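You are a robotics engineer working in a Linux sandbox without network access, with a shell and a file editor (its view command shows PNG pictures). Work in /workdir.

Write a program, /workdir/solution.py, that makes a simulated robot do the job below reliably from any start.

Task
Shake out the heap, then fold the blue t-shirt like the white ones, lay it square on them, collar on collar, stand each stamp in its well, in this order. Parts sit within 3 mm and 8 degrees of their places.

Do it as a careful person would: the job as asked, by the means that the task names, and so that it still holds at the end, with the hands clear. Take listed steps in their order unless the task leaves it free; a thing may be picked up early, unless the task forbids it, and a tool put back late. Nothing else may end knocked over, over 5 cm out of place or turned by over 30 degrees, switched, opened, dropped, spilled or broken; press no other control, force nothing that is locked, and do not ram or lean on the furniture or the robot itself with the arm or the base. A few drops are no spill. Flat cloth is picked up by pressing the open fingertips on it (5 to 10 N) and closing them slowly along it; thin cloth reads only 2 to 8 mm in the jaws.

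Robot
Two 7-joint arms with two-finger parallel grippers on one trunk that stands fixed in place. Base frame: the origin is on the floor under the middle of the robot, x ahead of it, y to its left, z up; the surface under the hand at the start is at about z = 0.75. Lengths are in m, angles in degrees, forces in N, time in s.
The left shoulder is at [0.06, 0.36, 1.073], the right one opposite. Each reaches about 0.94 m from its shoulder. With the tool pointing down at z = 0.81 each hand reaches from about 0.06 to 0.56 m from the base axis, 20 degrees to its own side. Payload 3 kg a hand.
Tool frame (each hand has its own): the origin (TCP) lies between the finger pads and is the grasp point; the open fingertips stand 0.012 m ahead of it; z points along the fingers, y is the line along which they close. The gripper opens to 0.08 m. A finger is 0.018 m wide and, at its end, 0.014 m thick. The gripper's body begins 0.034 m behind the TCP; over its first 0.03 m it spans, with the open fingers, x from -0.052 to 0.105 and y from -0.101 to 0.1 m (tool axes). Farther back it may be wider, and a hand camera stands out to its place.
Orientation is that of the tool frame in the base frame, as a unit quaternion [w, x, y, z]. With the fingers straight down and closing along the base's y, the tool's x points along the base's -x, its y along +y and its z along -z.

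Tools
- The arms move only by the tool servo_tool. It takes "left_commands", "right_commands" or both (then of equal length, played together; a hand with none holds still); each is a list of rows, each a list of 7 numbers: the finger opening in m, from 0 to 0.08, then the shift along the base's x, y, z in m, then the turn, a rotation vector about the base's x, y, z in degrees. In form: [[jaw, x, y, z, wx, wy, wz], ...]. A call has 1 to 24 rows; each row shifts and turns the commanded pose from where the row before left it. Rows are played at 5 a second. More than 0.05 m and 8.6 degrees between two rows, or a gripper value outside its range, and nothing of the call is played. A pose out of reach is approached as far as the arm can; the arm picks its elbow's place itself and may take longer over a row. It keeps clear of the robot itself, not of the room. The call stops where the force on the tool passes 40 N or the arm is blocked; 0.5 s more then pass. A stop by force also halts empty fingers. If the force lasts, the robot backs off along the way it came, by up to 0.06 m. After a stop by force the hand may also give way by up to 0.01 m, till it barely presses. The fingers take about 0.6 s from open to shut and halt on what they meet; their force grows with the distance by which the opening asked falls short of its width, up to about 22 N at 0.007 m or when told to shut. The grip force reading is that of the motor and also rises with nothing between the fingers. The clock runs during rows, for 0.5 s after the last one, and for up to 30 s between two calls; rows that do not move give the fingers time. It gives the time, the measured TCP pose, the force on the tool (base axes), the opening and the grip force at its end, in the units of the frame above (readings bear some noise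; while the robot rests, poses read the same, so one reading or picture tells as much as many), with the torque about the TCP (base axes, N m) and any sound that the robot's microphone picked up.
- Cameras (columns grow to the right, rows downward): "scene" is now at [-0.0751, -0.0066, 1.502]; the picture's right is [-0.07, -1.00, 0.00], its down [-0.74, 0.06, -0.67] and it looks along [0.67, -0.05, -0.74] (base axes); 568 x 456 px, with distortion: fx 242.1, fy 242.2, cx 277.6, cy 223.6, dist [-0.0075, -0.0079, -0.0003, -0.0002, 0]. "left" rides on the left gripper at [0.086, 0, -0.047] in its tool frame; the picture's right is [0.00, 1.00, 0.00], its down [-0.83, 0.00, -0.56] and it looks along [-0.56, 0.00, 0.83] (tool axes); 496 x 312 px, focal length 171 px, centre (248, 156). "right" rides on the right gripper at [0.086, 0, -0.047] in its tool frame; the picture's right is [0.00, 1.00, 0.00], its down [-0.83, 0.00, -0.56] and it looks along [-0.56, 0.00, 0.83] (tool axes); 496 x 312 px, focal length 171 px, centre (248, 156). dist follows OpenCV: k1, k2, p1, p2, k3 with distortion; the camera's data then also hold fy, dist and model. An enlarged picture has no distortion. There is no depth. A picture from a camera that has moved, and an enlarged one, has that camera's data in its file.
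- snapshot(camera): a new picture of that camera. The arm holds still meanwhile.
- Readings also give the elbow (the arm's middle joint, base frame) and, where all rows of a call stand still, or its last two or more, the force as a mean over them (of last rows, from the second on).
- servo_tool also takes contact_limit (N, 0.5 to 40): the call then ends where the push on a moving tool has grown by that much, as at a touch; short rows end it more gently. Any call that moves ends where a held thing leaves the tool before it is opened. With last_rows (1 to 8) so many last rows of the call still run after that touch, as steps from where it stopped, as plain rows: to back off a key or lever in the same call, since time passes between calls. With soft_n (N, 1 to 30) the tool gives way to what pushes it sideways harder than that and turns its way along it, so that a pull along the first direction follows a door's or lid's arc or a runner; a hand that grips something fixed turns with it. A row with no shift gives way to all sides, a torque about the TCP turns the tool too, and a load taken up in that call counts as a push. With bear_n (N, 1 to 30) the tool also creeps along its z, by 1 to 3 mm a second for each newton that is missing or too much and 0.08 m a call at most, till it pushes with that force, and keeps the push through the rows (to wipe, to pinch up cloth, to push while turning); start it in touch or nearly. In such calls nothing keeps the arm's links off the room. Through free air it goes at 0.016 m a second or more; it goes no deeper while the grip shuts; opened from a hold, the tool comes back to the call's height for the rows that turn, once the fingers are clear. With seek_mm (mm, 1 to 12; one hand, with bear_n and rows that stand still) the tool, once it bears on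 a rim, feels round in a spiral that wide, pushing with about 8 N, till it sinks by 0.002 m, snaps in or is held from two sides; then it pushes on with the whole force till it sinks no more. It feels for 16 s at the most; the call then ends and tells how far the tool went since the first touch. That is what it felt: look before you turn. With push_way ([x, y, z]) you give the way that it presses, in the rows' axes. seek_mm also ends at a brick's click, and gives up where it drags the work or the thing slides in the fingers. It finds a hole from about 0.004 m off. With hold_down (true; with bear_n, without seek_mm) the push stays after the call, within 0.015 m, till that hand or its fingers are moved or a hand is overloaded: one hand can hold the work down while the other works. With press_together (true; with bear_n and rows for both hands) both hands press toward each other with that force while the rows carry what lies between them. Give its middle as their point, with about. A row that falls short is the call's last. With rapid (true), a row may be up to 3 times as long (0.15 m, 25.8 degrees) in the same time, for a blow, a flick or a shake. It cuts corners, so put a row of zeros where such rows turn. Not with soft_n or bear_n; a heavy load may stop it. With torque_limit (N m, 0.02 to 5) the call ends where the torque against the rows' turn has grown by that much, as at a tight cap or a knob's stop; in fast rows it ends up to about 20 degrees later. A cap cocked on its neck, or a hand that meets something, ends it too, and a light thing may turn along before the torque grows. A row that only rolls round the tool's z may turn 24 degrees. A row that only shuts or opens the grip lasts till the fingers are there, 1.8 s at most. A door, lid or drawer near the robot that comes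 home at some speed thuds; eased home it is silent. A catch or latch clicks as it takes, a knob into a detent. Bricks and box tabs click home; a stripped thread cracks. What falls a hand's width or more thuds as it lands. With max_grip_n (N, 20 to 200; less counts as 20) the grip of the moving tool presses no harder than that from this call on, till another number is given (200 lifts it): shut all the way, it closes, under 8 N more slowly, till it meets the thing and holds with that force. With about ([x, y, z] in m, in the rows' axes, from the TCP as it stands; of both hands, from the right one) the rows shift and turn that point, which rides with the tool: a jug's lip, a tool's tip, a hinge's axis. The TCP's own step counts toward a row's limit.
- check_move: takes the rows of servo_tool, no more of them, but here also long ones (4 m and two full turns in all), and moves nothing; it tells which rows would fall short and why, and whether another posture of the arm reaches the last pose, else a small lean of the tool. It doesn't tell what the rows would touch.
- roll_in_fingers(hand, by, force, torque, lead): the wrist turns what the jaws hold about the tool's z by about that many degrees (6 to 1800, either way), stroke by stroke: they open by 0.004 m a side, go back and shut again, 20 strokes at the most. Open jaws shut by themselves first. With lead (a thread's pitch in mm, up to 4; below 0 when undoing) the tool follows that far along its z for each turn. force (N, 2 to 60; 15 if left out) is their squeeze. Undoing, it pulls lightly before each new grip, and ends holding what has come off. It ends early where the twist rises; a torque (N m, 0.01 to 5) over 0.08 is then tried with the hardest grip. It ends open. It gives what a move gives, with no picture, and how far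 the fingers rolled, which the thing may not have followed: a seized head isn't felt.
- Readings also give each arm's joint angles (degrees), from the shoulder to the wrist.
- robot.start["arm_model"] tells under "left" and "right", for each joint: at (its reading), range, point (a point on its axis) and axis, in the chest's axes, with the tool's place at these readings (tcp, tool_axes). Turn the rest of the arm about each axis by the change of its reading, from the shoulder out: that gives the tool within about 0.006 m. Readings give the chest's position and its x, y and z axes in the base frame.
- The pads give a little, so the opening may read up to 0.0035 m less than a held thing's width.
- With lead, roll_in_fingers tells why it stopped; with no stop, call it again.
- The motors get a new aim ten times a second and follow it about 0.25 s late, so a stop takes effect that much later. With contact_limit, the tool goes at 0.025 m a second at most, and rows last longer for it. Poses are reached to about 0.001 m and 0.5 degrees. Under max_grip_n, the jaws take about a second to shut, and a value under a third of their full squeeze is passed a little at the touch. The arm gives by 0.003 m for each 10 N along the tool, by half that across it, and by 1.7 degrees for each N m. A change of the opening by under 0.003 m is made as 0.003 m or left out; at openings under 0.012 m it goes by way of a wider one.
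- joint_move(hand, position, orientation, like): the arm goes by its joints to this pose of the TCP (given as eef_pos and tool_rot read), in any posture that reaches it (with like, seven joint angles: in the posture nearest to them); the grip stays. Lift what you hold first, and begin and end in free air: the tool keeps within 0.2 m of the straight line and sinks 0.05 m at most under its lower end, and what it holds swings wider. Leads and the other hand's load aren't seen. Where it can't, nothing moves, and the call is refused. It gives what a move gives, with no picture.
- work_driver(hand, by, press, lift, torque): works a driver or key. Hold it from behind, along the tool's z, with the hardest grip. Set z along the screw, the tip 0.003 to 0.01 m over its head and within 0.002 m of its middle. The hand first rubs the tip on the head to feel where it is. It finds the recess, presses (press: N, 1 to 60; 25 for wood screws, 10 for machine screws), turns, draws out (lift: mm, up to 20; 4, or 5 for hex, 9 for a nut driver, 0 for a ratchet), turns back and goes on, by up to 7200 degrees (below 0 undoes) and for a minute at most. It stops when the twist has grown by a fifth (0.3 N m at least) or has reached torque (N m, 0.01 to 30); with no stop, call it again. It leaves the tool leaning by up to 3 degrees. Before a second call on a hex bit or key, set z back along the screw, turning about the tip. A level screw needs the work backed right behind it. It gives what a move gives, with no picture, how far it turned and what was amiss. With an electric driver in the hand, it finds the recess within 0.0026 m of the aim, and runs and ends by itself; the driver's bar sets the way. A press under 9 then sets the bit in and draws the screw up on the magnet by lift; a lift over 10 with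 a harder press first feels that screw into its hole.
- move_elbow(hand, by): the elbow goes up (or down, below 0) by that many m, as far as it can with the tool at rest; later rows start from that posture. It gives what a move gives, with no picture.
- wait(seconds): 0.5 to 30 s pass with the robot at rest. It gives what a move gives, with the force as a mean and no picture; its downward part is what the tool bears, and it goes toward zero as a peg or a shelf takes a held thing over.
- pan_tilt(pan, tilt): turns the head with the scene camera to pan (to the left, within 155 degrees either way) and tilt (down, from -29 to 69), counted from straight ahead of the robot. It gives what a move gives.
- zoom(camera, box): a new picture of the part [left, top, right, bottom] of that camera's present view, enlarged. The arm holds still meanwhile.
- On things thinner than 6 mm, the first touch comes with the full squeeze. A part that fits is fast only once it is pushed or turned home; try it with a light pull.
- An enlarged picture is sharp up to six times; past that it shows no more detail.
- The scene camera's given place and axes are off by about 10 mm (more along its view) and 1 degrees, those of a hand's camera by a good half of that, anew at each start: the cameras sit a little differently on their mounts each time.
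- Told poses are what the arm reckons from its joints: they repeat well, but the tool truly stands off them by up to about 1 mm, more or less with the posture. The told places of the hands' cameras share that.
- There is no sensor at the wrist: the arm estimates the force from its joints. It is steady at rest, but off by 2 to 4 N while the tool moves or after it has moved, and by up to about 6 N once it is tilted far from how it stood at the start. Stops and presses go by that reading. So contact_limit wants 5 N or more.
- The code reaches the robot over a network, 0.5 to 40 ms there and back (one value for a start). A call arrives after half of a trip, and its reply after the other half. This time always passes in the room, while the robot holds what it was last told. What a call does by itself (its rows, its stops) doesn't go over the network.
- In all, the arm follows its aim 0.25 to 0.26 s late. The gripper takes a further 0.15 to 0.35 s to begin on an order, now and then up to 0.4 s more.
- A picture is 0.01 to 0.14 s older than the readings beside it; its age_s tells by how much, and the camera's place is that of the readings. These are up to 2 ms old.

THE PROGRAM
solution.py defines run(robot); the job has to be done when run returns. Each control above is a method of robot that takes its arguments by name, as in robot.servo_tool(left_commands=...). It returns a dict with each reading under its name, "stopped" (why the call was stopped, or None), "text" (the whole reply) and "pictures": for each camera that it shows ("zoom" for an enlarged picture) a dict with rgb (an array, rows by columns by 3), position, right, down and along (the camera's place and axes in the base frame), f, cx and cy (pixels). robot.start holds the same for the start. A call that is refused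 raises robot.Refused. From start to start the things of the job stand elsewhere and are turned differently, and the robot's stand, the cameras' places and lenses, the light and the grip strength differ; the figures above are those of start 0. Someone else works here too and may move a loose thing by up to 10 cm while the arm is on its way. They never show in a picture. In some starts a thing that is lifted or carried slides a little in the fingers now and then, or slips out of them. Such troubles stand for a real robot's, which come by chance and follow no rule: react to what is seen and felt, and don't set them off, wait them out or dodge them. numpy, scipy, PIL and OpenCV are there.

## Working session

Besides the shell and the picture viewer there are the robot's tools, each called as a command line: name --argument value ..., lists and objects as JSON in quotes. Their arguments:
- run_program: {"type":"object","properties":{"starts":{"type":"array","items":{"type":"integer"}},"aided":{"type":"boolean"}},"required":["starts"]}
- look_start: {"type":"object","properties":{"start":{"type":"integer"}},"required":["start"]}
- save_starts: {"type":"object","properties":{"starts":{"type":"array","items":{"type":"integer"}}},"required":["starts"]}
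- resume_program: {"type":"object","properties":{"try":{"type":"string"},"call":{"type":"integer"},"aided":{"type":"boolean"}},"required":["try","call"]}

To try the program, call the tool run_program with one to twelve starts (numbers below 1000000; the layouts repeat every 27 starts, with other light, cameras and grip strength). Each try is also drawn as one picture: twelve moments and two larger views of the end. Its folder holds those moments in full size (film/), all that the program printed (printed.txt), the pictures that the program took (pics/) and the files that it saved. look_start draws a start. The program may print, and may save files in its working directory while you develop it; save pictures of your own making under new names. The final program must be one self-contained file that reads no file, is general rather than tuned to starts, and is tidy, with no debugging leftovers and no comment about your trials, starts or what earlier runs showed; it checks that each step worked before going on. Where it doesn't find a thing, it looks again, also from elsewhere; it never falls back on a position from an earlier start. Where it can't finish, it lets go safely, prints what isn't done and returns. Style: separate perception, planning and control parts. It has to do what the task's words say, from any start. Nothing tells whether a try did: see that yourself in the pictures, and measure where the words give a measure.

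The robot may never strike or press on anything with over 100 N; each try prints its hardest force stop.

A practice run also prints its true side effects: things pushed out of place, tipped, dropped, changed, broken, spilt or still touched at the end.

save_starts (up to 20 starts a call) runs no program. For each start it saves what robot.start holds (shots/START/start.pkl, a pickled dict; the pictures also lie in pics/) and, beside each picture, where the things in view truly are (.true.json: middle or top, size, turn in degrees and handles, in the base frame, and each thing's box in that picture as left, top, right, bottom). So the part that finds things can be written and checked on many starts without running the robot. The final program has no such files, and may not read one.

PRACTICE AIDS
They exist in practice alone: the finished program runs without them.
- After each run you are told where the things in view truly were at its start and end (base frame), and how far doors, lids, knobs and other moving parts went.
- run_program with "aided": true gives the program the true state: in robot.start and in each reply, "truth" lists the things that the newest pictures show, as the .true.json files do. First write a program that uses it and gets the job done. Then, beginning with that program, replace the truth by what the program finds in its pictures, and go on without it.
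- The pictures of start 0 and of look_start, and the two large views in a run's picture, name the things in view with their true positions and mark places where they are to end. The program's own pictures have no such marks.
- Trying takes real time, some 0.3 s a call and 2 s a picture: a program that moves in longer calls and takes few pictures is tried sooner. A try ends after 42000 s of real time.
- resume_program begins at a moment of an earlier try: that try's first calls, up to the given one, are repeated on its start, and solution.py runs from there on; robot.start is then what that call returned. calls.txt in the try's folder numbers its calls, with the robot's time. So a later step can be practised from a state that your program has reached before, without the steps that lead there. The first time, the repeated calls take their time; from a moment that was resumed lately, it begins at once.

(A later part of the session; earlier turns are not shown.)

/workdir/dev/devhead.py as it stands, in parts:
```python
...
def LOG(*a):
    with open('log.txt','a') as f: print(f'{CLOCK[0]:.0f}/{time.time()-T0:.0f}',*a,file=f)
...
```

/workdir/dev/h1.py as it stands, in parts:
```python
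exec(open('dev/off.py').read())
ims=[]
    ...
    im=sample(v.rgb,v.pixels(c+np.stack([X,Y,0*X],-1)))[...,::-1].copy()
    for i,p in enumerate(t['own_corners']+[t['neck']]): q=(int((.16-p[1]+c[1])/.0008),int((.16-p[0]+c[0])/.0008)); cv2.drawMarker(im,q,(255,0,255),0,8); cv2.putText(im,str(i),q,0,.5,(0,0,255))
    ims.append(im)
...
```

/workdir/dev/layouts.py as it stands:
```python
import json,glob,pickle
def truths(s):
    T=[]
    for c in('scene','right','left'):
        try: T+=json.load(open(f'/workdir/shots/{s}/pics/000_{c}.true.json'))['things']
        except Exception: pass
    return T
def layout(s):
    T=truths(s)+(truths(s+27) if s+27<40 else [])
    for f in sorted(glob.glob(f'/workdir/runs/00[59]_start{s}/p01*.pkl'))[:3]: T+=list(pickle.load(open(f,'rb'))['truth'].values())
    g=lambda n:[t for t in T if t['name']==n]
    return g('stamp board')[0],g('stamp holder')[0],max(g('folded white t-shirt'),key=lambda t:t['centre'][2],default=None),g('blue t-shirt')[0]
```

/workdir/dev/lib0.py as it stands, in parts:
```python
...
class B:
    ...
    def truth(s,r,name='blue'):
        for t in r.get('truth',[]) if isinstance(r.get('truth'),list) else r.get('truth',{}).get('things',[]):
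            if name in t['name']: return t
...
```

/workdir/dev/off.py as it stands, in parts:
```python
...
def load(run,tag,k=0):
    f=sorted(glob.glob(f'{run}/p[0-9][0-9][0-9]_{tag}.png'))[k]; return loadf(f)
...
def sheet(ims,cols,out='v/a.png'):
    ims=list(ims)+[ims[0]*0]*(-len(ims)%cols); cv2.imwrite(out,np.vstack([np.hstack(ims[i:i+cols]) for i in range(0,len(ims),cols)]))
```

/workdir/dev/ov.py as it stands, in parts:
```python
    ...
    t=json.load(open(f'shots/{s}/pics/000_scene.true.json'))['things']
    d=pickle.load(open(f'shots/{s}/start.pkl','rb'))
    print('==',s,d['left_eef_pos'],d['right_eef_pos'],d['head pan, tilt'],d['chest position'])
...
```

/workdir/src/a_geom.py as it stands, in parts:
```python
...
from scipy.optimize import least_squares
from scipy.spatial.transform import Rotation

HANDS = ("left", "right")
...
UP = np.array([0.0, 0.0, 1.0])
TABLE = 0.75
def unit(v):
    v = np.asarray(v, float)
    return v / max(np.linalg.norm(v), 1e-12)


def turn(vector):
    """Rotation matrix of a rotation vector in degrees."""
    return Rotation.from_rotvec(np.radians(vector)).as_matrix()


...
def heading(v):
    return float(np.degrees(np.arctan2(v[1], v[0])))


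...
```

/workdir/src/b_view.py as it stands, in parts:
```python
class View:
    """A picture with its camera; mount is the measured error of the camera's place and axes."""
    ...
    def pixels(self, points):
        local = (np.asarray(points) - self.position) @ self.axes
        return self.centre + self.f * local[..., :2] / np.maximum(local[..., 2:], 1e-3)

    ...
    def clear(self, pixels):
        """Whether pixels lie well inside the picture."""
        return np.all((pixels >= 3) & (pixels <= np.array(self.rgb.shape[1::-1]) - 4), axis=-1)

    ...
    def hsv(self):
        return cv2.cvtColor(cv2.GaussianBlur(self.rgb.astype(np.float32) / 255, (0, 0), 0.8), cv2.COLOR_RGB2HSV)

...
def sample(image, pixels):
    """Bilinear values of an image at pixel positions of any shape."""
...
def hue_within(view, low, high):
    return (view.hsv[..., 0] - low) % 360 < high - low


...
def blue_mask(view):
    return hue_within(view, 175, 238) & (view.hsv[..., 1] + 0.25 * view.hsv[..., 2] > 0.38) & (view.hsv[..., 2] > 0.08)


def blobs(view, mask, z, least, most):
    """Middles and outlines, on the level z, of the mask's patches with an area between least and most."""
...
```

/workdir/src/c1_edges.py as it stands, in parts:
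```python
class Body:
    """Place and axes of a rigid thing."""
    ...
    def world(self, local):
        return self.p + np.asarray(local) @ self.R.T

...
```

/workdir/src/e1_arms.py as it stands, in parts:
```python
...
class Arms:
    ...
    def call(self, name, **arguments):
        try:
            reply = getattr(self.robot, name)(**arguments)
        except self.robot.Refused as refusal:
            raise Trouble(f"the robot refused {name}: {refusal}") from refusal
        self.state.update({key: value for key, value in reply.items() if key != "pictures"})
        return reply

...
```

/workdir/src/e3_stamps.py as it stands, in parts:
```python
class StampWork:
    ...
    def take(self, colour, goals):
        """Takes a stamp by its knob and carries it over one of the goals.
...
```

```bash
cd /workdir
grep -hE "stances|down|mid\]|hang\]|set\]|turned\]|!!" runs/007_start15/log.txt runs/008_start15/log.txt | sed 's/ q=\[[^]]*\]//g; s/np.float64//g' | cut -c1-230; grep -hE "taut\]" runs/005_start{14,9,2,15,10}/log.txt | sed 's/ q=\[[^]]*\]//g' | cut -c1-200; python -c "import scipy,numpy,cv2;print(scipy.__version__,numpy.__version__,cv2.__version__)"; grep -n "grasp_stances\|def stamp_balls" -A3 src/*.py | head -30
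```

```text
unflop stances {'left': ((-33.0), 22), 'right': ((23.0), 12)} 1.1151243643171151
[unflop down] t=111.8 real=71 l [0.6749, 0.0072, 0.769] w=0.0275 F=[-2.2, 0.4, 4.3] | r [0.6758, -0.2222, 0.7669] w=0.028 F=[0.1, -1.0, 2.3]
[unflop mid] t=118.3 real=218 l [0.7491, 0.0067, 0.8278] w=0.0025 F=[-0.6, 2.0, 1.5] | r [0.7499, -0.2225, 0.8267] w=0.0027 F=[-0.7, -0.3, 0.8]
side1 stances {'left': ((-29.920752775965695), 32), 'right': ((30.079247224034305), 22)} 8.825878500324771
   !! left None err 0.015 0.2
   !! right None err 0.027 0.7
[side1 down] t=128.7 real=323 l [0.4871, 0.0339, 0.7802] w=0.0345 F=[-3.0, 0.3, 1.6] | r [0.804, 0.0877, 0.792] w=0.035 F=[-0.6, -2.2, 0.0]
   !! left None err 0.079 0.3
   !! right None err 0.138 0.6
[side1 mid] t=129.9 real=350 l [0.4863, 0.0333, 0.7675] w=0.0025 F=[-2.9, 1.1, 6.1] | r [0.802, 0.0869, 0.783] w=0.0022 F=[-0.3, -0.4, -0.7]
side-1 stances {'left': ((-14.920752775965695), 32), 'right': ((0.07924722403430451), 12)} 0.9165073472312828
[side-1 down] t=140.4 real=479 l [0.4821, -0.2521, 0.7667] w=0.0348 F=[-1.7, 1.5, 9.0] | r [0.8052, -0.3249, 0.766] w=0.0352 F=[-0.1, -1.2, 4.5]
[side-1 mid] t=143.8 real=556 l [0.4817, -0.2058, 0.8141] w=0.0035 F=[-0.1, -0.7, 0.5] | r [0.8047, -0.2055, 0.878] w=0.0025 F=[-0.7, -2.6, -0.6]
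hem stances {'left': ((-59.920752775965695), 42), 'right': ((-289.9207527759657), 42)} 17.32349677278103
   !! left stopped in row 5 (left hand): the arm was blocked (forearm on something outside); the commanded pose is now the measured one err 0.025 0.5
   !! right stopped in row 5 (left hand): the arm was blocked (forearm on something outside); the commanded pose is now the measured one err 0.01 0.1
[hem down] t=156.9 real=709 l [0.4935, -0.0414, 0.7917] w=0.0445 F=[-1.2, 0.5, 1.7] | r [0.4901, -0.1865, 0.7777] w=0.0445 F=[-0.7, -2.1, -0.4]
   !! left stopped in row 3 (left hand): the arm was blocked (forearm on something outside); the commanded pose is now the measured one err 0.219 0.7
   !! right stopped in row 3 (left hand): the arm was blocked (forearm on something outside); the commanded pose is now the measured one err 0.236 0.4
[hem mid] t=158.6 real=751 l [0.4943, -0.0414, 0.7919] w=0.0 F=[-1.8, 0.3, 0.4] | r [0.4893, -0.1855, 0.77] w=0.0015 F=[0.1, -1.5, 1.6]
   !! left None err 0.061 0.3
   !! right None err 0.051 0.3
   !! left None err 0.423 0.2
   !! right None err 0.308 110.6
   !! right None err 0.083 124.6
   !! right None err 0.15 124.1
[edge down] t=168.5 real=955 l [0.7884, 0.0026, 0.8905] w=0.03 F=[-1.8, 0.0, 2.0] | r [0.7704, -0.1507, 0.8919] w=0.05 F=[-1.1, -1.3, 0.1]
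   !! right None err 0.119 123.8
[hang] t=170.0 real=959 l [0.7883, 0.0025, 0.8905] w=0.03 F=[-1.8, 0.0, 2.0] | r [0.7704, -0.1507, 0.8921] w=0.0 F=[-0.4, -1.0, -0.4]
   !! right None err 0.219 160.6
[turned] t=170.7 real=962 l [0.7882, 0.0028, 0.8903] w=0.03 F=[-1.8, -0.6, 1.2] | r [0.77, -0.1509, 0.8927] w=0.0 F=[-1.0, -0.8, -0.8]
[set] t=175.9 real=977 l [0.7882, 0.0022, 0.8904] w=0.03 F=[-1.3, 1.6, 2.4] | r [0.4801, -0.377, 0.8116] w=0.0 F=[0.4, -0.2, 1.2]
hem stances {'right': ((0.0), 12)} 0.09016743777478538
[hem down] t=155.3 real=565 l [0.4213, 0.3601, 1.081] w=0.0295 F=[-2.8, -0.2, 2.3] | r [0.4855, -0.1092, 0.7688] w=0.0695 F=[-0.8, -2.1, 7.8]
[hem mid] t=162.5 real=745 l [0.4212, 0.36, 1.081] w=0.0295 F=[-1.7, 0.7, 0.9] | r [0.6629, -0.1095, 0.9154] w=0.0073 F=[-1.6, -1.6, 0.6]
[edge down] t=172.7 real=963 l [0.4205, 0.3598, 1.0808] w=0.0295 F=[-1.2, -0.3, 1.7] | r [0.7112, -0.104, 0.7722] w=0.0493 F=[-3.2, -2.3, 12.5]
   !! right None err 0.048 0.2
[hang] t=176.4 real=1115 l [0.4209, 0.3599, 1.0807] w=0.0295 F=[-0.8, 0.1, 1.2] | r [0.813, -0.1045, 0.9953] w=0.0055 F=[-0.9, -0.7, -0.6]
[turned] t=182.7 real=1291 l [0.421, 0.3597, 1.0807] w=0.0295 F=[-1.0, -0.4, 1.7] | r [0.7102, -0.4686, 1.0399] w=0.0045 F=[0.2, -1.5, 1.2]
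[set] t=186.4 real=1403 l [0.4208, 0.3598, 1.0807] w=0.0295 F=[-1.9, -0.2, 2.1] | r [0.4821, -0.3768, 0.8154] w=0.005 F=[4.9, -1.8, 7.1]
[taut] t=66.2 real=2510 l [0.5847, 0.0611, 1.2499] w=0.0041 F=[-2.3, -3.7, -0.4] | r [0.5858, -0.472, 1.2505] w=0.0036 F=[1.1, 3.8, 0.0]
[taut] t=87.0 real=3342 l [0.585, 0.0182, 1.2501] w=0.0039 F=[-1.5, -1.0, -0.1] | r [0.5841, -0.4272, 1.2507] w=0.0036 F=[1.0, -0.1, -0.3]
[taut] t=67.1 real=2561 l [0.535, -0.0076, 1.2491] w=0.0035 F=[-1.7, -1.4, 0.2] | r [0.5358, -0.504, 1.251] w=0.0032 F=[-1.3, 2.3, -1.0]
[taut] t=86.5 real=3351 l [0.5364, -0.0227, 1.2503] w=0.0038 F=[-1.8, -1.9, 0.0] | r [0.5359, -0.4878, 1.2499] w=0.0032 F=[-1.7, 2.9, -2.5]
[taut] t=66.0 real=2539 l [0.5342, 0.0558, 1.25] w=0.0036 F=[-0.3, -5.8, -0.4] | r [0.5345, -0.4679, 1.2503] w=0.0034 F=[-0.5, 1.0, 0.9]
[taut] t=90.2 real=3399 l [0.5366, 0.0366, 1.25] w=0.0034 F=[-0.7, -5.4, 0.7] | r [0.5363, -0.4453, 1.2498] w=0.0034 F=[-0.2, 2.1, -0.4]
[taut] t=66.8 real=2491 l [0.4355, 0.1432, 1.2499] w=0.003 F=[-0.7, -0.9, 2.3] | r [0.4371, -0.3528, 1.2494] w=0.0027 F=[-0.1, 2.4, 0.7]
[taut] t=92.9 real=3407 l [0.4342, 0.1333, 1.2509] w=0.003 F=[-1.5, -1.5, -1.0] | r [0.4343, -0.3441, 1.2508] w=0.0032 F=[-1.2, 1.9, -1.5]
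[taut] t=43.0 real=2035 l [0.534, 0.11, 1.2512] w=0.0039 F=[-0.1, -7.6, -0.4] | r [0.5345, -0.3175, 1.2533] w=0.0037 F=[0.2, 5.5, 2.5]
1.16.1 2.3.5 4.12.0
src/c2_stamps.py:44:def stamp_balls(stamps):
src/c2_stamps.py-45-    return np.vstack([np.zeros((1, 4))] + [np.c_[s.world(STAMP_BALLS[:, :3]), STAMP_BALLS[:, 3]] for s in stamps])
src/c2_stamps.py-46-
src/c2_stamps.py-47-
--
src/d1_reach.py:66:def grasp_stances(paths, closing, present, slack=30.0, leans=(-8, 0, 12, 22, 32, 42), obstacles=None):
src/d1_reach.py-67-    """Heading and lean for each hand that reach all of its path and keep the arms apart.
src/d1_reach.py-68-
src/d1_reach.py-69-    closing holds the wished heading of each hand's closing line. Returns the stances and their cost."""
```

```bash
cd /workdir; cat > /tmp/t.py <<'E'
exec(open('dev/off.py').read()); exec(open('dev/layouts.py').read())
ims=[]
for s in (0,1,3,10,22,25,2,5,15,19):
    st=pickle.load(open(f'shots/{s}/start.pkl','rb')); v=View(st['pictures']['right'],'right'); sh=layout(s)[3]; c=np.array(sh['centre'])
    g=np.linspace(0.16,-0.16,300); P=np.stack(np.broadcast_arrays(c[0]+g[:,None],c[1]+g[None],0.755),-1)
    im=sample(v.rgb,v.pixels(P))[...,::-1].copy()
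    for i,k in enumerate(sh['own_corners']): cv2.putText(im,str(i),(int((0.16-k[1]+c[1])*937)-4,int((0.16-k[0]+c[0])*937)+4),0,0.4,(0,0,255))
    ims.append(im)
sheet(ims,5); print(sh)
E
python /tmp/t.py
```

```text
{'name': 'blue t-shirt', 'centre': [0.597, -0.22, 0.782], 'corners': [[0.706, -0.24, 0.755], [0.524, -0.123, 0.754], [0.493, -0.218, 0.761], [0.647, -0.334, 0.762]], 'top_z': 0.858, 'own_corners': [[0.512, -0.235, 0.752], [0.588, -0.215, 0.751], [0.645, -0.318, 0.751], [0.54, -0.146, 0.751]], 'lies_open': 0.2, 'neck': [0.686, -0.247, 0.752], 'box': [286, 190, 336, 238]}
```

View /workdir/v/a.png

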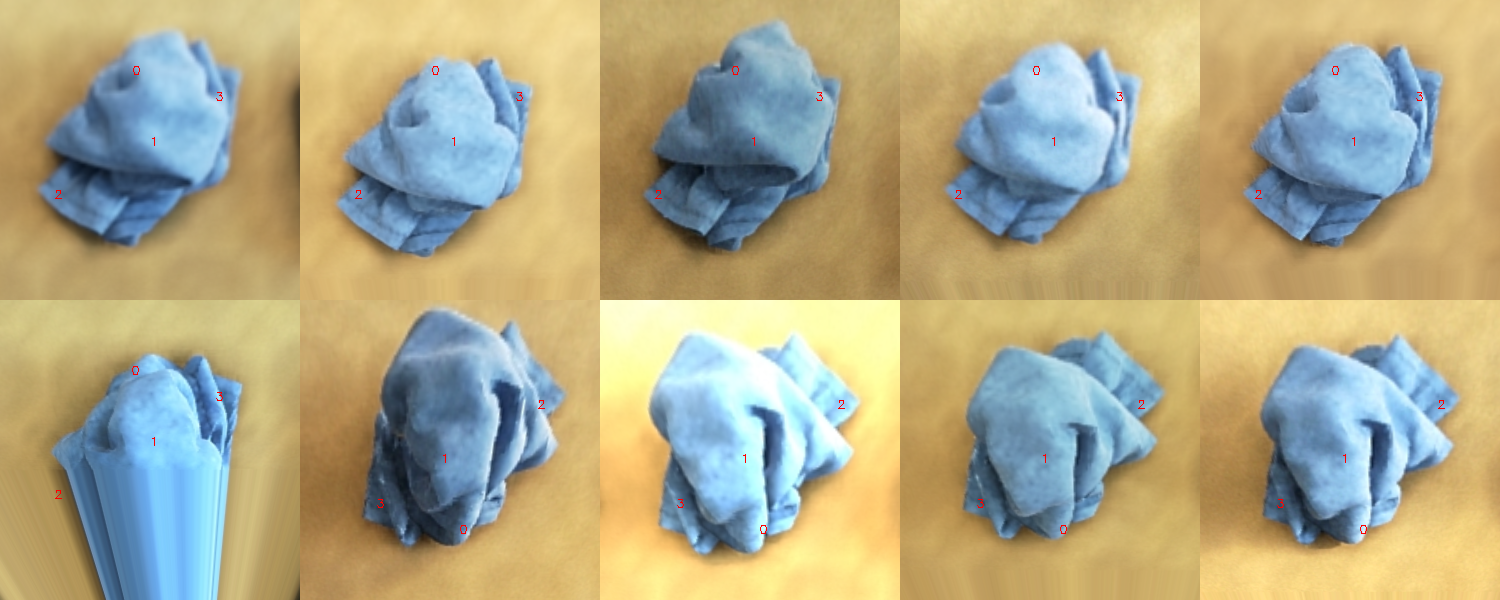

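```bash
cd /workdir
cat > src/c4_shirt.py <<'E'
CLOTH = TABLE + 0.005
SHIRT_SIDE = np.array([[0.0, 0.16], [0.275, 0.152], [0.25, 0.2], [0.335, 0.236], [0.395, 0.16], [0.43, 0.06]])
SHIRT = np.vstack([SHIRT_SIDE, [[0.415, 0.0]], SHIRT_SIDE[::-1] * [1, -1]])
CUFF_GRIP, HEM_GRIP, SHOULDER_GRIP = np.array([0.325, 0.214]), np.array([0.017, 0.143]), np.array([0.409, 0.12])
HOLDS = {("cuff", "cuff"): (CUFF_GRIP, CUFF_GRIP), ("cuff", "hem"): (CUFF_GRIP, HEM_GRIP), ("hem", "cuff"): (HEM_GRIP, CUFF_GRIP)}
STEP = 0.002


def shirt_outline(view, z=CLOTH):
    """Evenly spaced points round the largest blue patch, or None."""
    patches = blobs(view, ndimage.binary_opening(blue_mask(view)), z, 0.004, 2.0)
    if not patches:
        return None
    outline = max((patch[1] for patch in patches), key=len)
    outline = ndimage.gaussian_filter1d(outline, 1.0, axis=0, mode="wrap")
    run = np.cumsum(np.linalg.norm(outline - np.roll(outline, 1, axis=0), axis=1))
    even = np.arange(0, run[-1], STEP)
    return np.c_[np.interp(even, run, outline[:, 0]), np.interp(even, run, outline[:, 1]), np.full(len(even), z)]


def depth_inside(outline, points):
    """How far each point lies inside an outline, seen from above; negative outside."""
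    contour = np.float32(outline[:, :2] * 1000)
    return np.array([cv2.pointPolygonTest(contour, (1000 * p[0], 1000 * p[1]), True) for p in points]) / 1000


def corner_at(outline, index):
    """The point at which a corner of the outline is pinched, and the heading from the corner into the cloth."""
    corner = outline[index]
    inward = unit(outline.take(index + np.r_[-14:-7, 8:15], axis=0, mode="wrap").mean(axis=0) - corner)
    if depth_inside(outline, [corner + 0.015 * inward])[0] < 0.002:
        inward = unit(outline.mean(axis=0) - corner)
    return corner + 0.022 * inward, heading(inward)


def cuff_misfits(outline):
    """For each outline point, how unlike it is to the corner between a cuff and a free edge of its sleeve."""
    points, misfits = outline[:, :2] @ [1, 1j], []
    for way, bend, length in product((1, -1), (1j, -1j), (40, 44, 48)):
        steps = np.r_[[1] * 17, [bend] * length, [-1] * 5]
        model = STEP * (np.cumsum(steps) - np.cumsum(steps).mean())
        seen = points.take(np.arange(len(points))[:, None] + way * (np.arange(len(steps)) - 16), mode="wrap")
        seen -= seen.mean(axis=1, keepdims=True)
        fitted = model * np.exp(1j * np.angle(seen @ model.conj()))[:, None]
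        misfits.append(np.sqrt(np.mean(np.abs(seen - fitted) ** 2, axis=1)))
    return np.min(misfits, axis=0)


def find_tips(outline):
    """Corners by which the shirt can be picked up: cuffs first, then those that stick out farthest.

    Each is a point, the heading into the cloth and whether it is a cuff."""
    misfits = cuff_misfits(outline)
    score = np.where(misfits < 0.005, 1 - misfits, np.linalg.norm(outline - outline.mean(axis=0), axis=1))
    peaks = np.nonzero(score == ndimage.maximum_filter1d(score, 25, mode="wrap"))[0]
    return [(*corner_at(outline, i), misfits[i] < 0.005) for i in sorted(peaks, key=lambda i: -score[i])]


def hanging_mask(view, top, across, reach):
    """The blue pixels on a grid of 5 mm that hangs down from top and spreads by reach to both sides."""
    sideways, down = np.arange(-reach, reach, 0.005), np.arange(0, top[2] - TABLE - 0.02, 0.005)
    pixels = view.pixels(top + sideways[:, None] * across - down[:, None, None] * UP)
    return ndimage.binary_fill_holes(sample(blue_mask(view).astype(np.float32), pixels) > 0.5)


def hanging_length(view, top):
    mask = hanging_mask(view, top, unit(np.cross(UP, top - view.position)), 0.15)
    return 0.005 * np.nonzero(mask.sum(axis=1) > 1)[0].max(initial=0)


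def find_hold(view, left, right):
    """By which parts the left and the right hand hold the stretched shirt, or None if its shape is unknown."""
    width = np.linalg.norm(right - left)
    seen = hanging_mask(view, (left + right) / 2, (right - left) / width, 0.35)
    scores = {None: 0.72}
    for parts, grips in HOLDS.items():
        first, second = grips[0] @ [1, 1j], grips[1] @ [1, -1j]
        flat = (SHIRT @ [1, 1j] - (first + second) / 2) * abs(second - first) / (second - first) / 0.005
        shape = np.zeros(seen.shape, np.uint8)
        for way in (1, -1):
            cv2.fillPoly(shape, [np.int32(np.c_[flat.real + seen.shape[1] / 2, way * flat.imag + 3])], 1)
        moved = [np.roll(shape > 0, shift, (0, 1))[10:-8] for shift in product(range(-6, 7, 2), repeat=2)]
        overlap = max((model & seen[10:-8]).sum() / (model | seen[10:-8]).sum() for model in moved)
        scores[parts] = overlap - 3 * max(0, abs(width - abs(second - first)) - 0.045)
    LOG("    hold", round(width, 3), np.round(list(scores.values()), 2))  #D
    return max(scores, key=scores.get)


def crossings(local, axis, stations):
    """The least and the greatest value of an outline's other coordinate at stations along one axis."""
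    distance = np.abs(local[:, axis, None] - stations)
    other = np.where(distance < distance.min(axis=0) + STEP, local[:, 1 - axis, None], np.nan)
    return np.nanmin(other, axis=0), np.nanmax(other, axis=0)


def fit_panel(outline, frame, length):
    """The frame in the middle of the near end of cloth whose sides run straight for a length, and its width."""
    for _ in range(3):
        local = frame.local(outline)
        stations = local[:, 0].min() + np.linspace(0.04, length, 25)
        right, left = crossings(local, 0, stations)
        slope, middle = theilslopes((left + right) / 2, stations, method="joint")[:2]
        width = np.median(left - right)
        end = np.median(crossings(local, 1, middle + slope * stations[0] + width * np.linspace(-0.35, 0.35, 15))[0])
        frame = Body(frame.world([end, middle + slope * end, 0]), turn(heading([1, slope]) * UP) @ frame.R)
    return frame, width


def shoulder_lack(outline, frame, side):
    """How far the cloth stays short of the shirt's shoulder line on one side."""
    stations = np.linspace(0.05, 0.12, 8)
    return np.mean(np.interp(stations, SHIRT_SIDE[:3:-1, 1], SHIRT_SIDE[:3:-1, 0])
                   - crossings(frame.local(outline), 1, side * stations)[1])


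def find_shoulder(view, outline, frame, side):
    """A point on a shoulder seam that lies folded back on the shirt, and the direction from it into the flap."""
    stations = side * np.linspace(0.065, 0.15, 18)
    slope, ridge = theilslopes(crossings(frame.local(outline), 1, stations)[1], stations, method="joint")[:2]
    normal = unit([1, -slope, 0])
    mirror = np.eye(3) - 2 * np.outer(normal, normal)
    expected = frame.world([ridge, 0, 0] + mirror @ [SHOULDER_GRIP[0] - ridge - 0.01, side * SHOULDER_GRIP[1], 0.005])
    offsets, along, best = np.arange(-0.04, 0.04, 0.001), np.linspace(-0.035, 0.035, 30), []
    for angle in range(-15, 16, 5):
        inward = frame.R @ mirror @ turn((side * 19 + angle) * UP) @ [-1, 0, 0]
        spots = expected + offsets[:, None, None] * inward + along[:, None] * np.cross(UP, inward)
        light = np.log(sample(view.hsv[..., 2], view.pixels(spots)) + 0.02)
        shadow = np.median(ndimage.gaussian_filter1d(light, 2.5, axis=0, order=2), axis=1) / (1 + (offsets / 0.03) ** 2)
        best.append((shadow.max(), expected + offsets[shadow.argmax()] * inward, inward))
    return max(best, key=lambda found: found[0])[1:]


def shows_print(view, frame):
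    """Whether the coloured marks of the shirt's front show on the shirt that lies open."""
    spots = frame.world([[x, y, 0] for x in np.arange(0.21, 0.35, 0.005) for y in np.arange(-0.07, 0.07, 0.005)])
    coloured = ~hue_within(view, 175, 238) & (view.hsv[..., 1] > 0.22)
    return sample(coloured.astype(np.float32), view.pixels(spots)).mean() > 0.05
E
python - <<'E'
import re
s=open('src/a_geom.py').read()
s=s.replace("from scipy.spatial.transform import Rotation\n","from scipy.spatial.distance import cdist\nfrom scipy.spatial.transform import Rotation\nfrom scipy.stats import theilslopes\n")
open('src/a_geom.py','w').write(s)
s=open('dev/off.py').read()
if 'LOG=' not in s: open('dev/off.py','a').write('''LOG=print
def topdown(v,c,half,size=300,z=0.755):
    g=np.linspace(half,-half,size); P=np.stack(np.broadcast_arrays(c[0]+g[:,None],c[1]+g[None],z),-1); k=size/2/half
    im=(sample(v.rgb,v.pixels(P))*v.clear(v.pixels(P))[...,None]).astype(np.uint8)[...,::-1].copy()
    return im,lambda p:(int(round((half-p[1]+c[1])*k)),int(round((half-p[0]+c[0])*k)))
''')
E
cat > /tmp/t.py <<'E'
exec(open('dev/off.py').read()); exec(open('dev/layouts.py').read())
for s in range(40):
    st=pickle.load(open(f'shots/{s}/start.pkl','rb')); v=View(st['pictures']['right'],'right'); sh=layout(s%27)[3]; c=np.array(sh['centre'])
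    o=shirt_outline(v)
    if o is None or not v.clear(v.pixels(o)).all(): continue
    m=cuff_misfits(o); k=np.array(sh['own_corners'][2]); d=np.linalg.norm(o-k,axis=1); t=find_tips(o)[0]
    print(s,'cam off',(v.position-c)[:2].round(2),'c2 %.1f others %.1f'%(m[d<0.035].min()*1e3,m[d>0.05].min()*1e3),((t[0]-k)[:2]*1e3).round(),round(t[1]))
for s in (14,9,2,15,10,0,17,7):
    for k in (0,1):
        v=load(f'runs/005_start{s}','taut',k); print(s,k,end=''); find_hold(v,np.array(v.state['left_eef_pos']),np.array(v.state['right_eef_pos']))
for s in (14,9,2,15,16,21,0,17,22):
    v=load(f'runs/005_start{s}','hang',-1); p=np.array(v.state['right_eef_pos']); print(s,hanging_length(v,p).round(3),(p[2]-np.array(v.truth['blue t-shirt']['own_corners'])[:,2].min()).round(3),end='; ')
ims=[]
for s in (14,9,2,15,10):
    v=load(f'runs/005_start{s}','top1z'); o=shirt_outline(v); fr,w=fit_panel(o,Body([0.4,-0.2,CLOTH],np.eye(3)),0.18)
    im,px=topdown(v,fr.world([0.17,0,0]),0.27,480)
    for side in(1,-1):
        p,i=find_shoulder(v,o,fr,side); cv2.line(im,px(p),px(p+0.02*i),(0,0,255)); cv2.circle(im,px(p),2,(0,0,255),-1); print(s,fr.local(p).round(3),shoulder_lack(o,fr,side).round(3),w.round(3),shows_print(v,fr))
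    cv2.polylines(im,[np.int32([px(p) for p in fr.world(np.c_[SHIRT,np.zeros(13)])])],True,(0,255,255)); ims.append(im)
v=load('runs/007_start15','flatz'); o=shirt_outline(v); fr,w=fit_panel(o,Body([0.4,-0.2,CLOTH],np.eye(3)),0.18); im,px=topdown(v,fr.world([0.2,0,0]),0.27,480)
cv2.polylines(im,[np.int32([px(p) for p in fr.world(np.c_[SHIRT,np.zeros(13)])])],True,(0,255,255)); ims.append(im); print([shoulder_lack(o,fr,s) for s in(1,-1)],shows_print(v,fr),w)
p,i=find_shoulder(v,o,fr,1); cv2.line(im,px(p),px(p+0.02*i),(0,0,255)); cv2.circle(im,px(p),2,(0,0,255),-1)
sheet(ims,3)
E
python /tmp/t.py
```

```text
0 cam off [-0.14 -0.  ] c2 2.4 others 3.5 [ 2. -7.] -87
1 cam off [-0.08 -0.01] c2 2.3 others 3.0 [-11.  -4.] -90
2 cam off [-0.19  0.04] c2 2.2 others 3.2 [9. 3.] 83
3 cam off [-0.17  0.  ] c2 2.2 others 2.9 [ -4. -14.] -86
4 cam off [-0.12 -0.02] c2 2.3 others 3.0 [ -5. -11.] -89
5 cam off [-0.16 -0.06] c2 9.8 others 2.8 [ 52. 151.] -164
6 cam off [-0.19 -0.03] c2 1.9 others 1.6 [47. 47.] 175
7 cam off [-0.17 -0.01] c2 2.3 others 2.6 [ -0. -12.] -87
8 cam off [-0.24  0.04] c2 2.3 others 3.2 [ -4. -12.] -84
9 cam off [-0.21 -0.02] c2 2.4 others 2.8 [-4. -7.] -86
10 cam off [-0.09 -0.08] c2 2.9 others 2.7 [ 110. -171.] 124
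11 cam off [-0.26 -0.  ] c2 2.8 others 2.9 [-1. 14.] 86
12 cam off [-0.14  0.01] c2 2.4 others 3.1 [ -2. -13.] -88
13 cam off [-0.18 -0.  ] c2 1.7 others 2.4 [2. 6.] 86
14 cam off [-0.18 -0.06] c2 2.5 others 2.9 [ -8. -14.] -89
15 cam off [-0.08 -0.04] c2 1.5 others 3.6 [13.  2.] 90
16 cam off [-0.37  0.05] c2 3.3 others 3.5 [-13. -16.] -87
17 cam off [-0.12  0.04] c2 2.3 others 3.4 [  5. -13.] -91
18 cam off [-0.07  0.06] c2 2.3 others 3.8 [ -3. -14.] -89
19 cam off [-0.1  -0.05] c2 1.4 others 3.3 [6. 7.] 89
20 cam off [-0.25 -0.02] c2 2.3 others 2.7 [ -3. -12.] -84
22 cam off [-0.08 -0.08] c2 2.3 others 2.7 [  1. -11.] -91
23 cam off [-0.12  0.06] c2 2.4 others 3.4 [ 0. -7.] -88
24 cam off [-0.19 -0.07] c2 1.5 others 1.7 [ 0. 14.] 87
26 cam off [-0.16  0.01] c2 1.6 others 1.4 [50. 44.] 174
27 cam off [-0.1  -0.01] c2 2.2 others 3.1 [ -5. -14.] -90
28 cam off [-0.09 -0.07] c2 2.2 others 2.9 [ -1. -10.] -92
29 cam off [-0.19 -0.06] c2 1.5 others 1.4 [51. 46.] 176
30 cam off [-0.21  0.  ] c2 2.3 others 2.5 [ -4. -17.] -87
31 cam off [-0.16 -0.02] c2 2.3 others 2.9 [ -8. -11.] -89
32 cam off [-0.16 -0.01] c2 1.8 others 1.5 [51. 47.] 176
33 cam off [-0.12 -0.09] c2 1.5 others 3.1 [-2. 15.] 91
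34 cam off [-0.17  0.07] c2 2.4 others 3.0 [ -1. -17.] -87
35 cam off [-0.23  0.06] c2 2.5 others 2.7 [  1. -17.] -86
36 cam off [-0.25  0.05] c2 2.5 others 2.9 [  4. -12.] -85
37 cam off [-0.07  0.03] c2 2.2 others 3.3 [  1. -16.] -89
38 cam off [-0.27 -0.01] c2 7.3 others 3.4 [ 79. 123.] -163
39 cam off [-0.07 -0.06] c2 2.3 others 2.9 [ -3. -13.] -88
14 0    hold 0.519 [0.72 0.6  0.86 0.68]
14 1    hold 0.43 [0.72 0.67 0.71 0.74]
9 0    hold 0.48 [0.72 0.74 0.81 0.71]
9 1    hold 0.45 [0.72 0.9  0.69 0.71]
2 0    hold 0.51 [0.72 0.64 0.86 0.7 ]
2 1    hold 0.467 [0.72 0.91 0.72 0.73]
15 0    hold 0.482 [0.72 0.7  0.9  0.76]
15 1    hold 0.463 [0.72 0.92 0.71 0.72]
10 0    hold 0.416 [0.72 0.9  0.73 0.66]
10 1    hold 0.265 [0.72 0.44 0.12 0.13]
0 0    hold 0.103 [ 0.72 -0.42 -0.59 -0.6 ]
0 1    hold 0.255 [ 0.72 -0.31 -0.47 -0.47]
17 0    hold 0.165 [ 0.72 -0.12 -0.28 -0.29]
17 1    hold 0.269 [0.72 0.3  0.1  0.1 ]
7 0    hold 0.097 [ 0.72 -0.39 -0.59 -0.59]
7 1    hold 0.241 [0.72 0.27 0.04 0.07]
14 0.43 0.478; 9 0.435 0.461; 2 0.46 0.474; 15 0.39 0.47; 16 0.455 0.462; 21 0.465 0.466; 0 0.56 0.484; 17 0.475 0.496; 22 0.495 0.489; 14 [0.215 0.119 0.005] 0.115 0.313 True
14 [ 0.232 -0.117  0.005] 0.113 0.313 True
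9 [0.249 0.138 0.005] 0.104 0.303 True
9 [ 0.196 -0.082  0.005] 0.129 0.303 True
2 [0.241 0.121 0.005] 0.101 0.319 True
2 [ 0.219 -0.094  0.005] 0.114 0.319 True
15 [0.23  0.111 0.005] 0.109 0.315 True
15 [ 0.238 -0.109  0.005] 0.108 0.315 True
10 [0.213 0.135 0.005] 0.135 0.296 True
10 [ 0.189 -0.09   0.005] 0.134 0.296 True
[np.float64(0.043659415314158435), np.float64(0.020734544005738785)] True 0.3099075048802945
```

View /workdir/v/a.png

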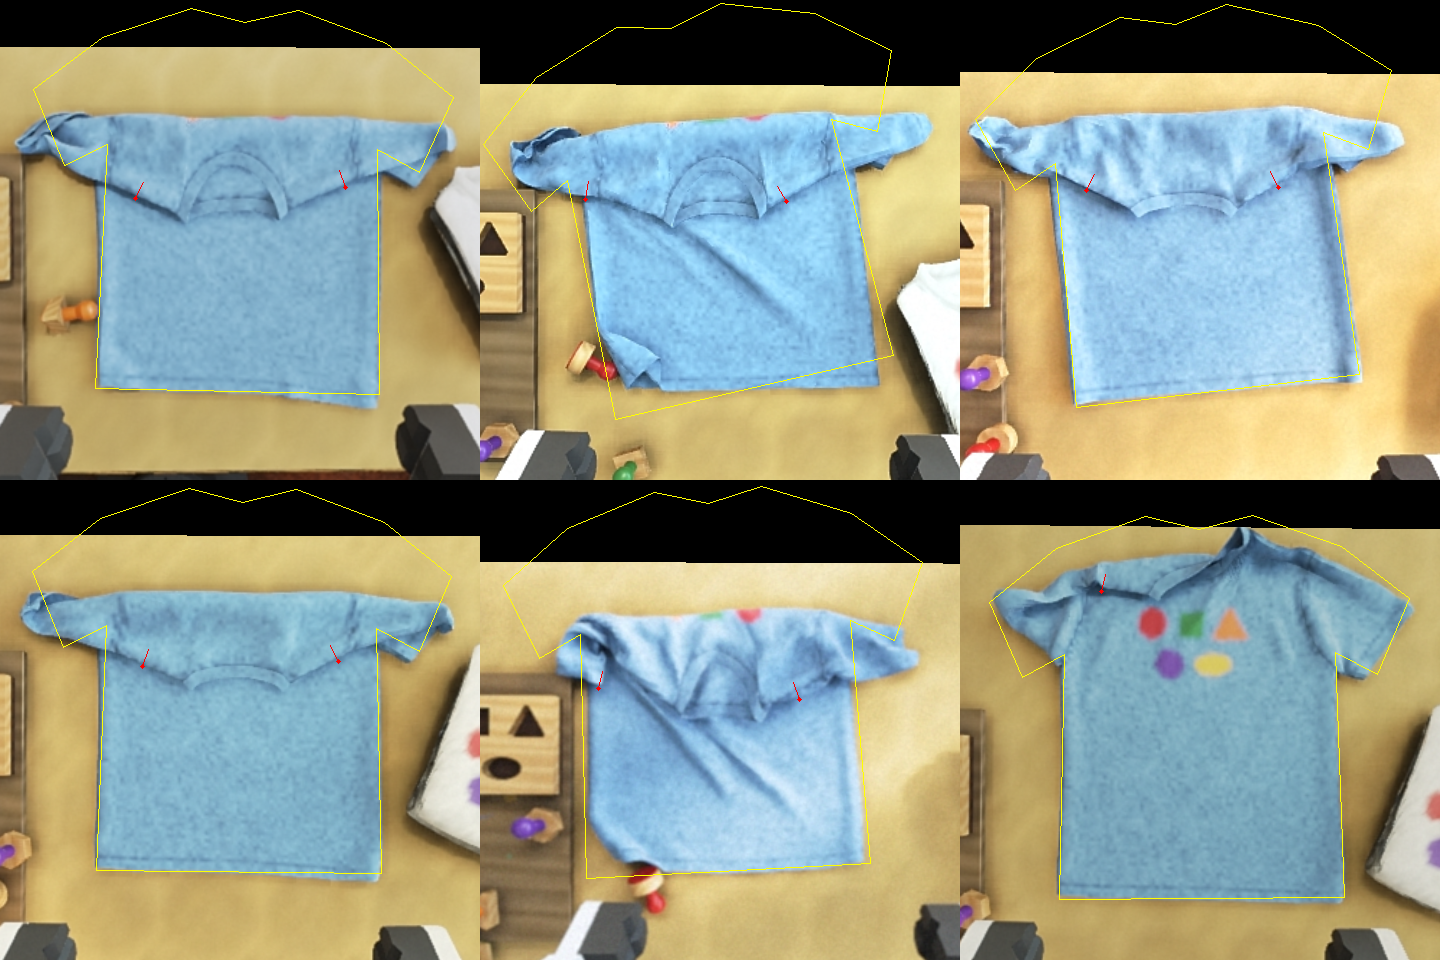

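```bash
cd /workdir; cat dev/ed.py; python - <<'E'
exec(open('dev/ed.py').read())
f='src/c4_shirt.py'; s=open(f).read()
a=s.index('def cuff_misfits'); b=s.index('def find_hold')
s=s[:a]+'''def cuff_likeness(outline):
    """For each outline point, how much it is like the corner between a cuff and a free edge of its sleeve (up to 1)."""
    points, likeness = outline[:, :2] @ [1, 1j], []
    for way, bend, length in product((1, -1), (1j, -1j), range(38, 51)):
        start, end, beyond = (np.roll(points, -way * steps) for steps in (-16, length, length + 5))
        likeness.append(np.abs((points - start) / 16 + 2 * (end - points) / length / bend - (beyond - end) / 5))
    return np.max(likeness, axis=0) / (4 * STEP)


def find_tips(outline, middle):
    """Corners by which the shirt can be picked up; those that are like a cuff and lie far from the middle come first."""
    score = np.linalg.norm(outline - middle, axis=1) + 0.4 * np.maximum(cuff_likeness(outline), 0.8)
    peaks = np.nonzero(score == ndimage.maximum_filter1d(score, 25, mode="wrap"))[0]
    return [corner_at(outline, i) for i in sorted(peaks, key=lambda i: -score[i])]


'''+s[b:]
s=s.replace('''    seen = hanging_mask(view, (left + right) / 2, (right - left) / width, 0.35)
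''','''    sideways, down = np.arange(-0.35, 0.35, 0.005)[:, None], np.arange(0, 0.48, 0.005)[:, None, None]
    pixels = view.pixels((left + right) / 2 + sideways * unit(right - left) - down * UP)
    seen = ndimage.binary_fill_holes(sample(blue_mask(view).astype(np.float32), pixels) > 0.5)
''').replace('None: 0.72','None: 0.78')
open(f,'w').write(s)
E
cat > /tmp/t.py <<'E'
exec(open('dev/off.py').read()); exec(open('dev/layouts.py').read())
for s in range(40):
    st=pickle.load(open(f'shots/{s}/start.pkl','rb')); v=View(st['pictures']['right'],'right'); sh=layout(s%27)[3]; c=np.array(sh['centre'])
    o=shirt_outline(v)
    if o is None or not v.clear(v.pixels(o)).all(): continue
    m=cuff_likeness(o); k=np.array(sh['own_corners'][2]); d=np.linalg.norm(o-k,axis=1); t=find_tips(o,o.mean(0))[0]; sc=np.linalg.norm(o-o.mean(0),axis=1)+0.4*np.maximum(m,0.8)
    print(s,'%.2f/%.2f margin %.0f'%(m[d<0.035].max(),m[d>0.05].max(),(sc[d<0.035].max()-sc[d>0.05].max())*1e3),end=' | ')
E
python /tmp/t.py
```

```text
def sub(f,a,b,new):
    s=open(f).read(); i=s.index(a); j=s.index(b,i+1) if b else len(s); open(f,'w').write(s[:i]+new+s[j:])
def rep(f,a,b):
    s=open(f).read(); assert a in s,(f,a); open(f,'w').write(s.replace(a,b))
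0 0.89/0.90 margin 3 | 1 0.91/0.92 margin 6 | 2 0.97/0.91 margin 18 | 3 0.91/0.92 margin -4 | 4 0.89/0.90 margin 5 | 5 0.78/0.92 margin -62 | 6 0.97/0.96 margin 3 | 7 0.89/0.89 margin 5 | 8 0.91/0.93 margin -1 | 9 0.91/0.92 margin -0 | 10 0.95/0.91 margin 26 | 11 0.96/0.92 margin 5 | 12 0.93/0.92 margin 8 | 13 0.97/0.94 margin 9 | 14 0.90/0.90 margin 5 | 15 0.98/0.93 margin 21 | 16 0.88/0.88 margin -4 | 17 0.90/0.92 margin -0 | 18 0.90/0.92 margin 2 | 19 0.98/0.95 margin 15 | 20 0.93/0.93 margin 4 | 22 0.96/0.89 margin 36 | 23 0.90/0.90 margin 2 | 24 0.97/0.95 margin 11 | 26 0.98/0.96 margin 4 | 27 0.89/0.90 margin 2 | 28 0.97/0.88 margin 37 | 29 0.98/0.96 margin 8 | 30 0.90/0.90 margin -7 | 31 0.89/0.90 margin 2 | 32 0.98/0.96 margin 6 | 33 0.97/0.93 margin 21 | 34 0.90/0.91 margin -0 | 35 0.89/0.90 margin -0 | 36 0.90/0.92 margin -6 | 37 0.91/0.90 margin 13 | 38 0.78/0.90 margin -55 | 39 0.92/0.92 margin 7 | 
```

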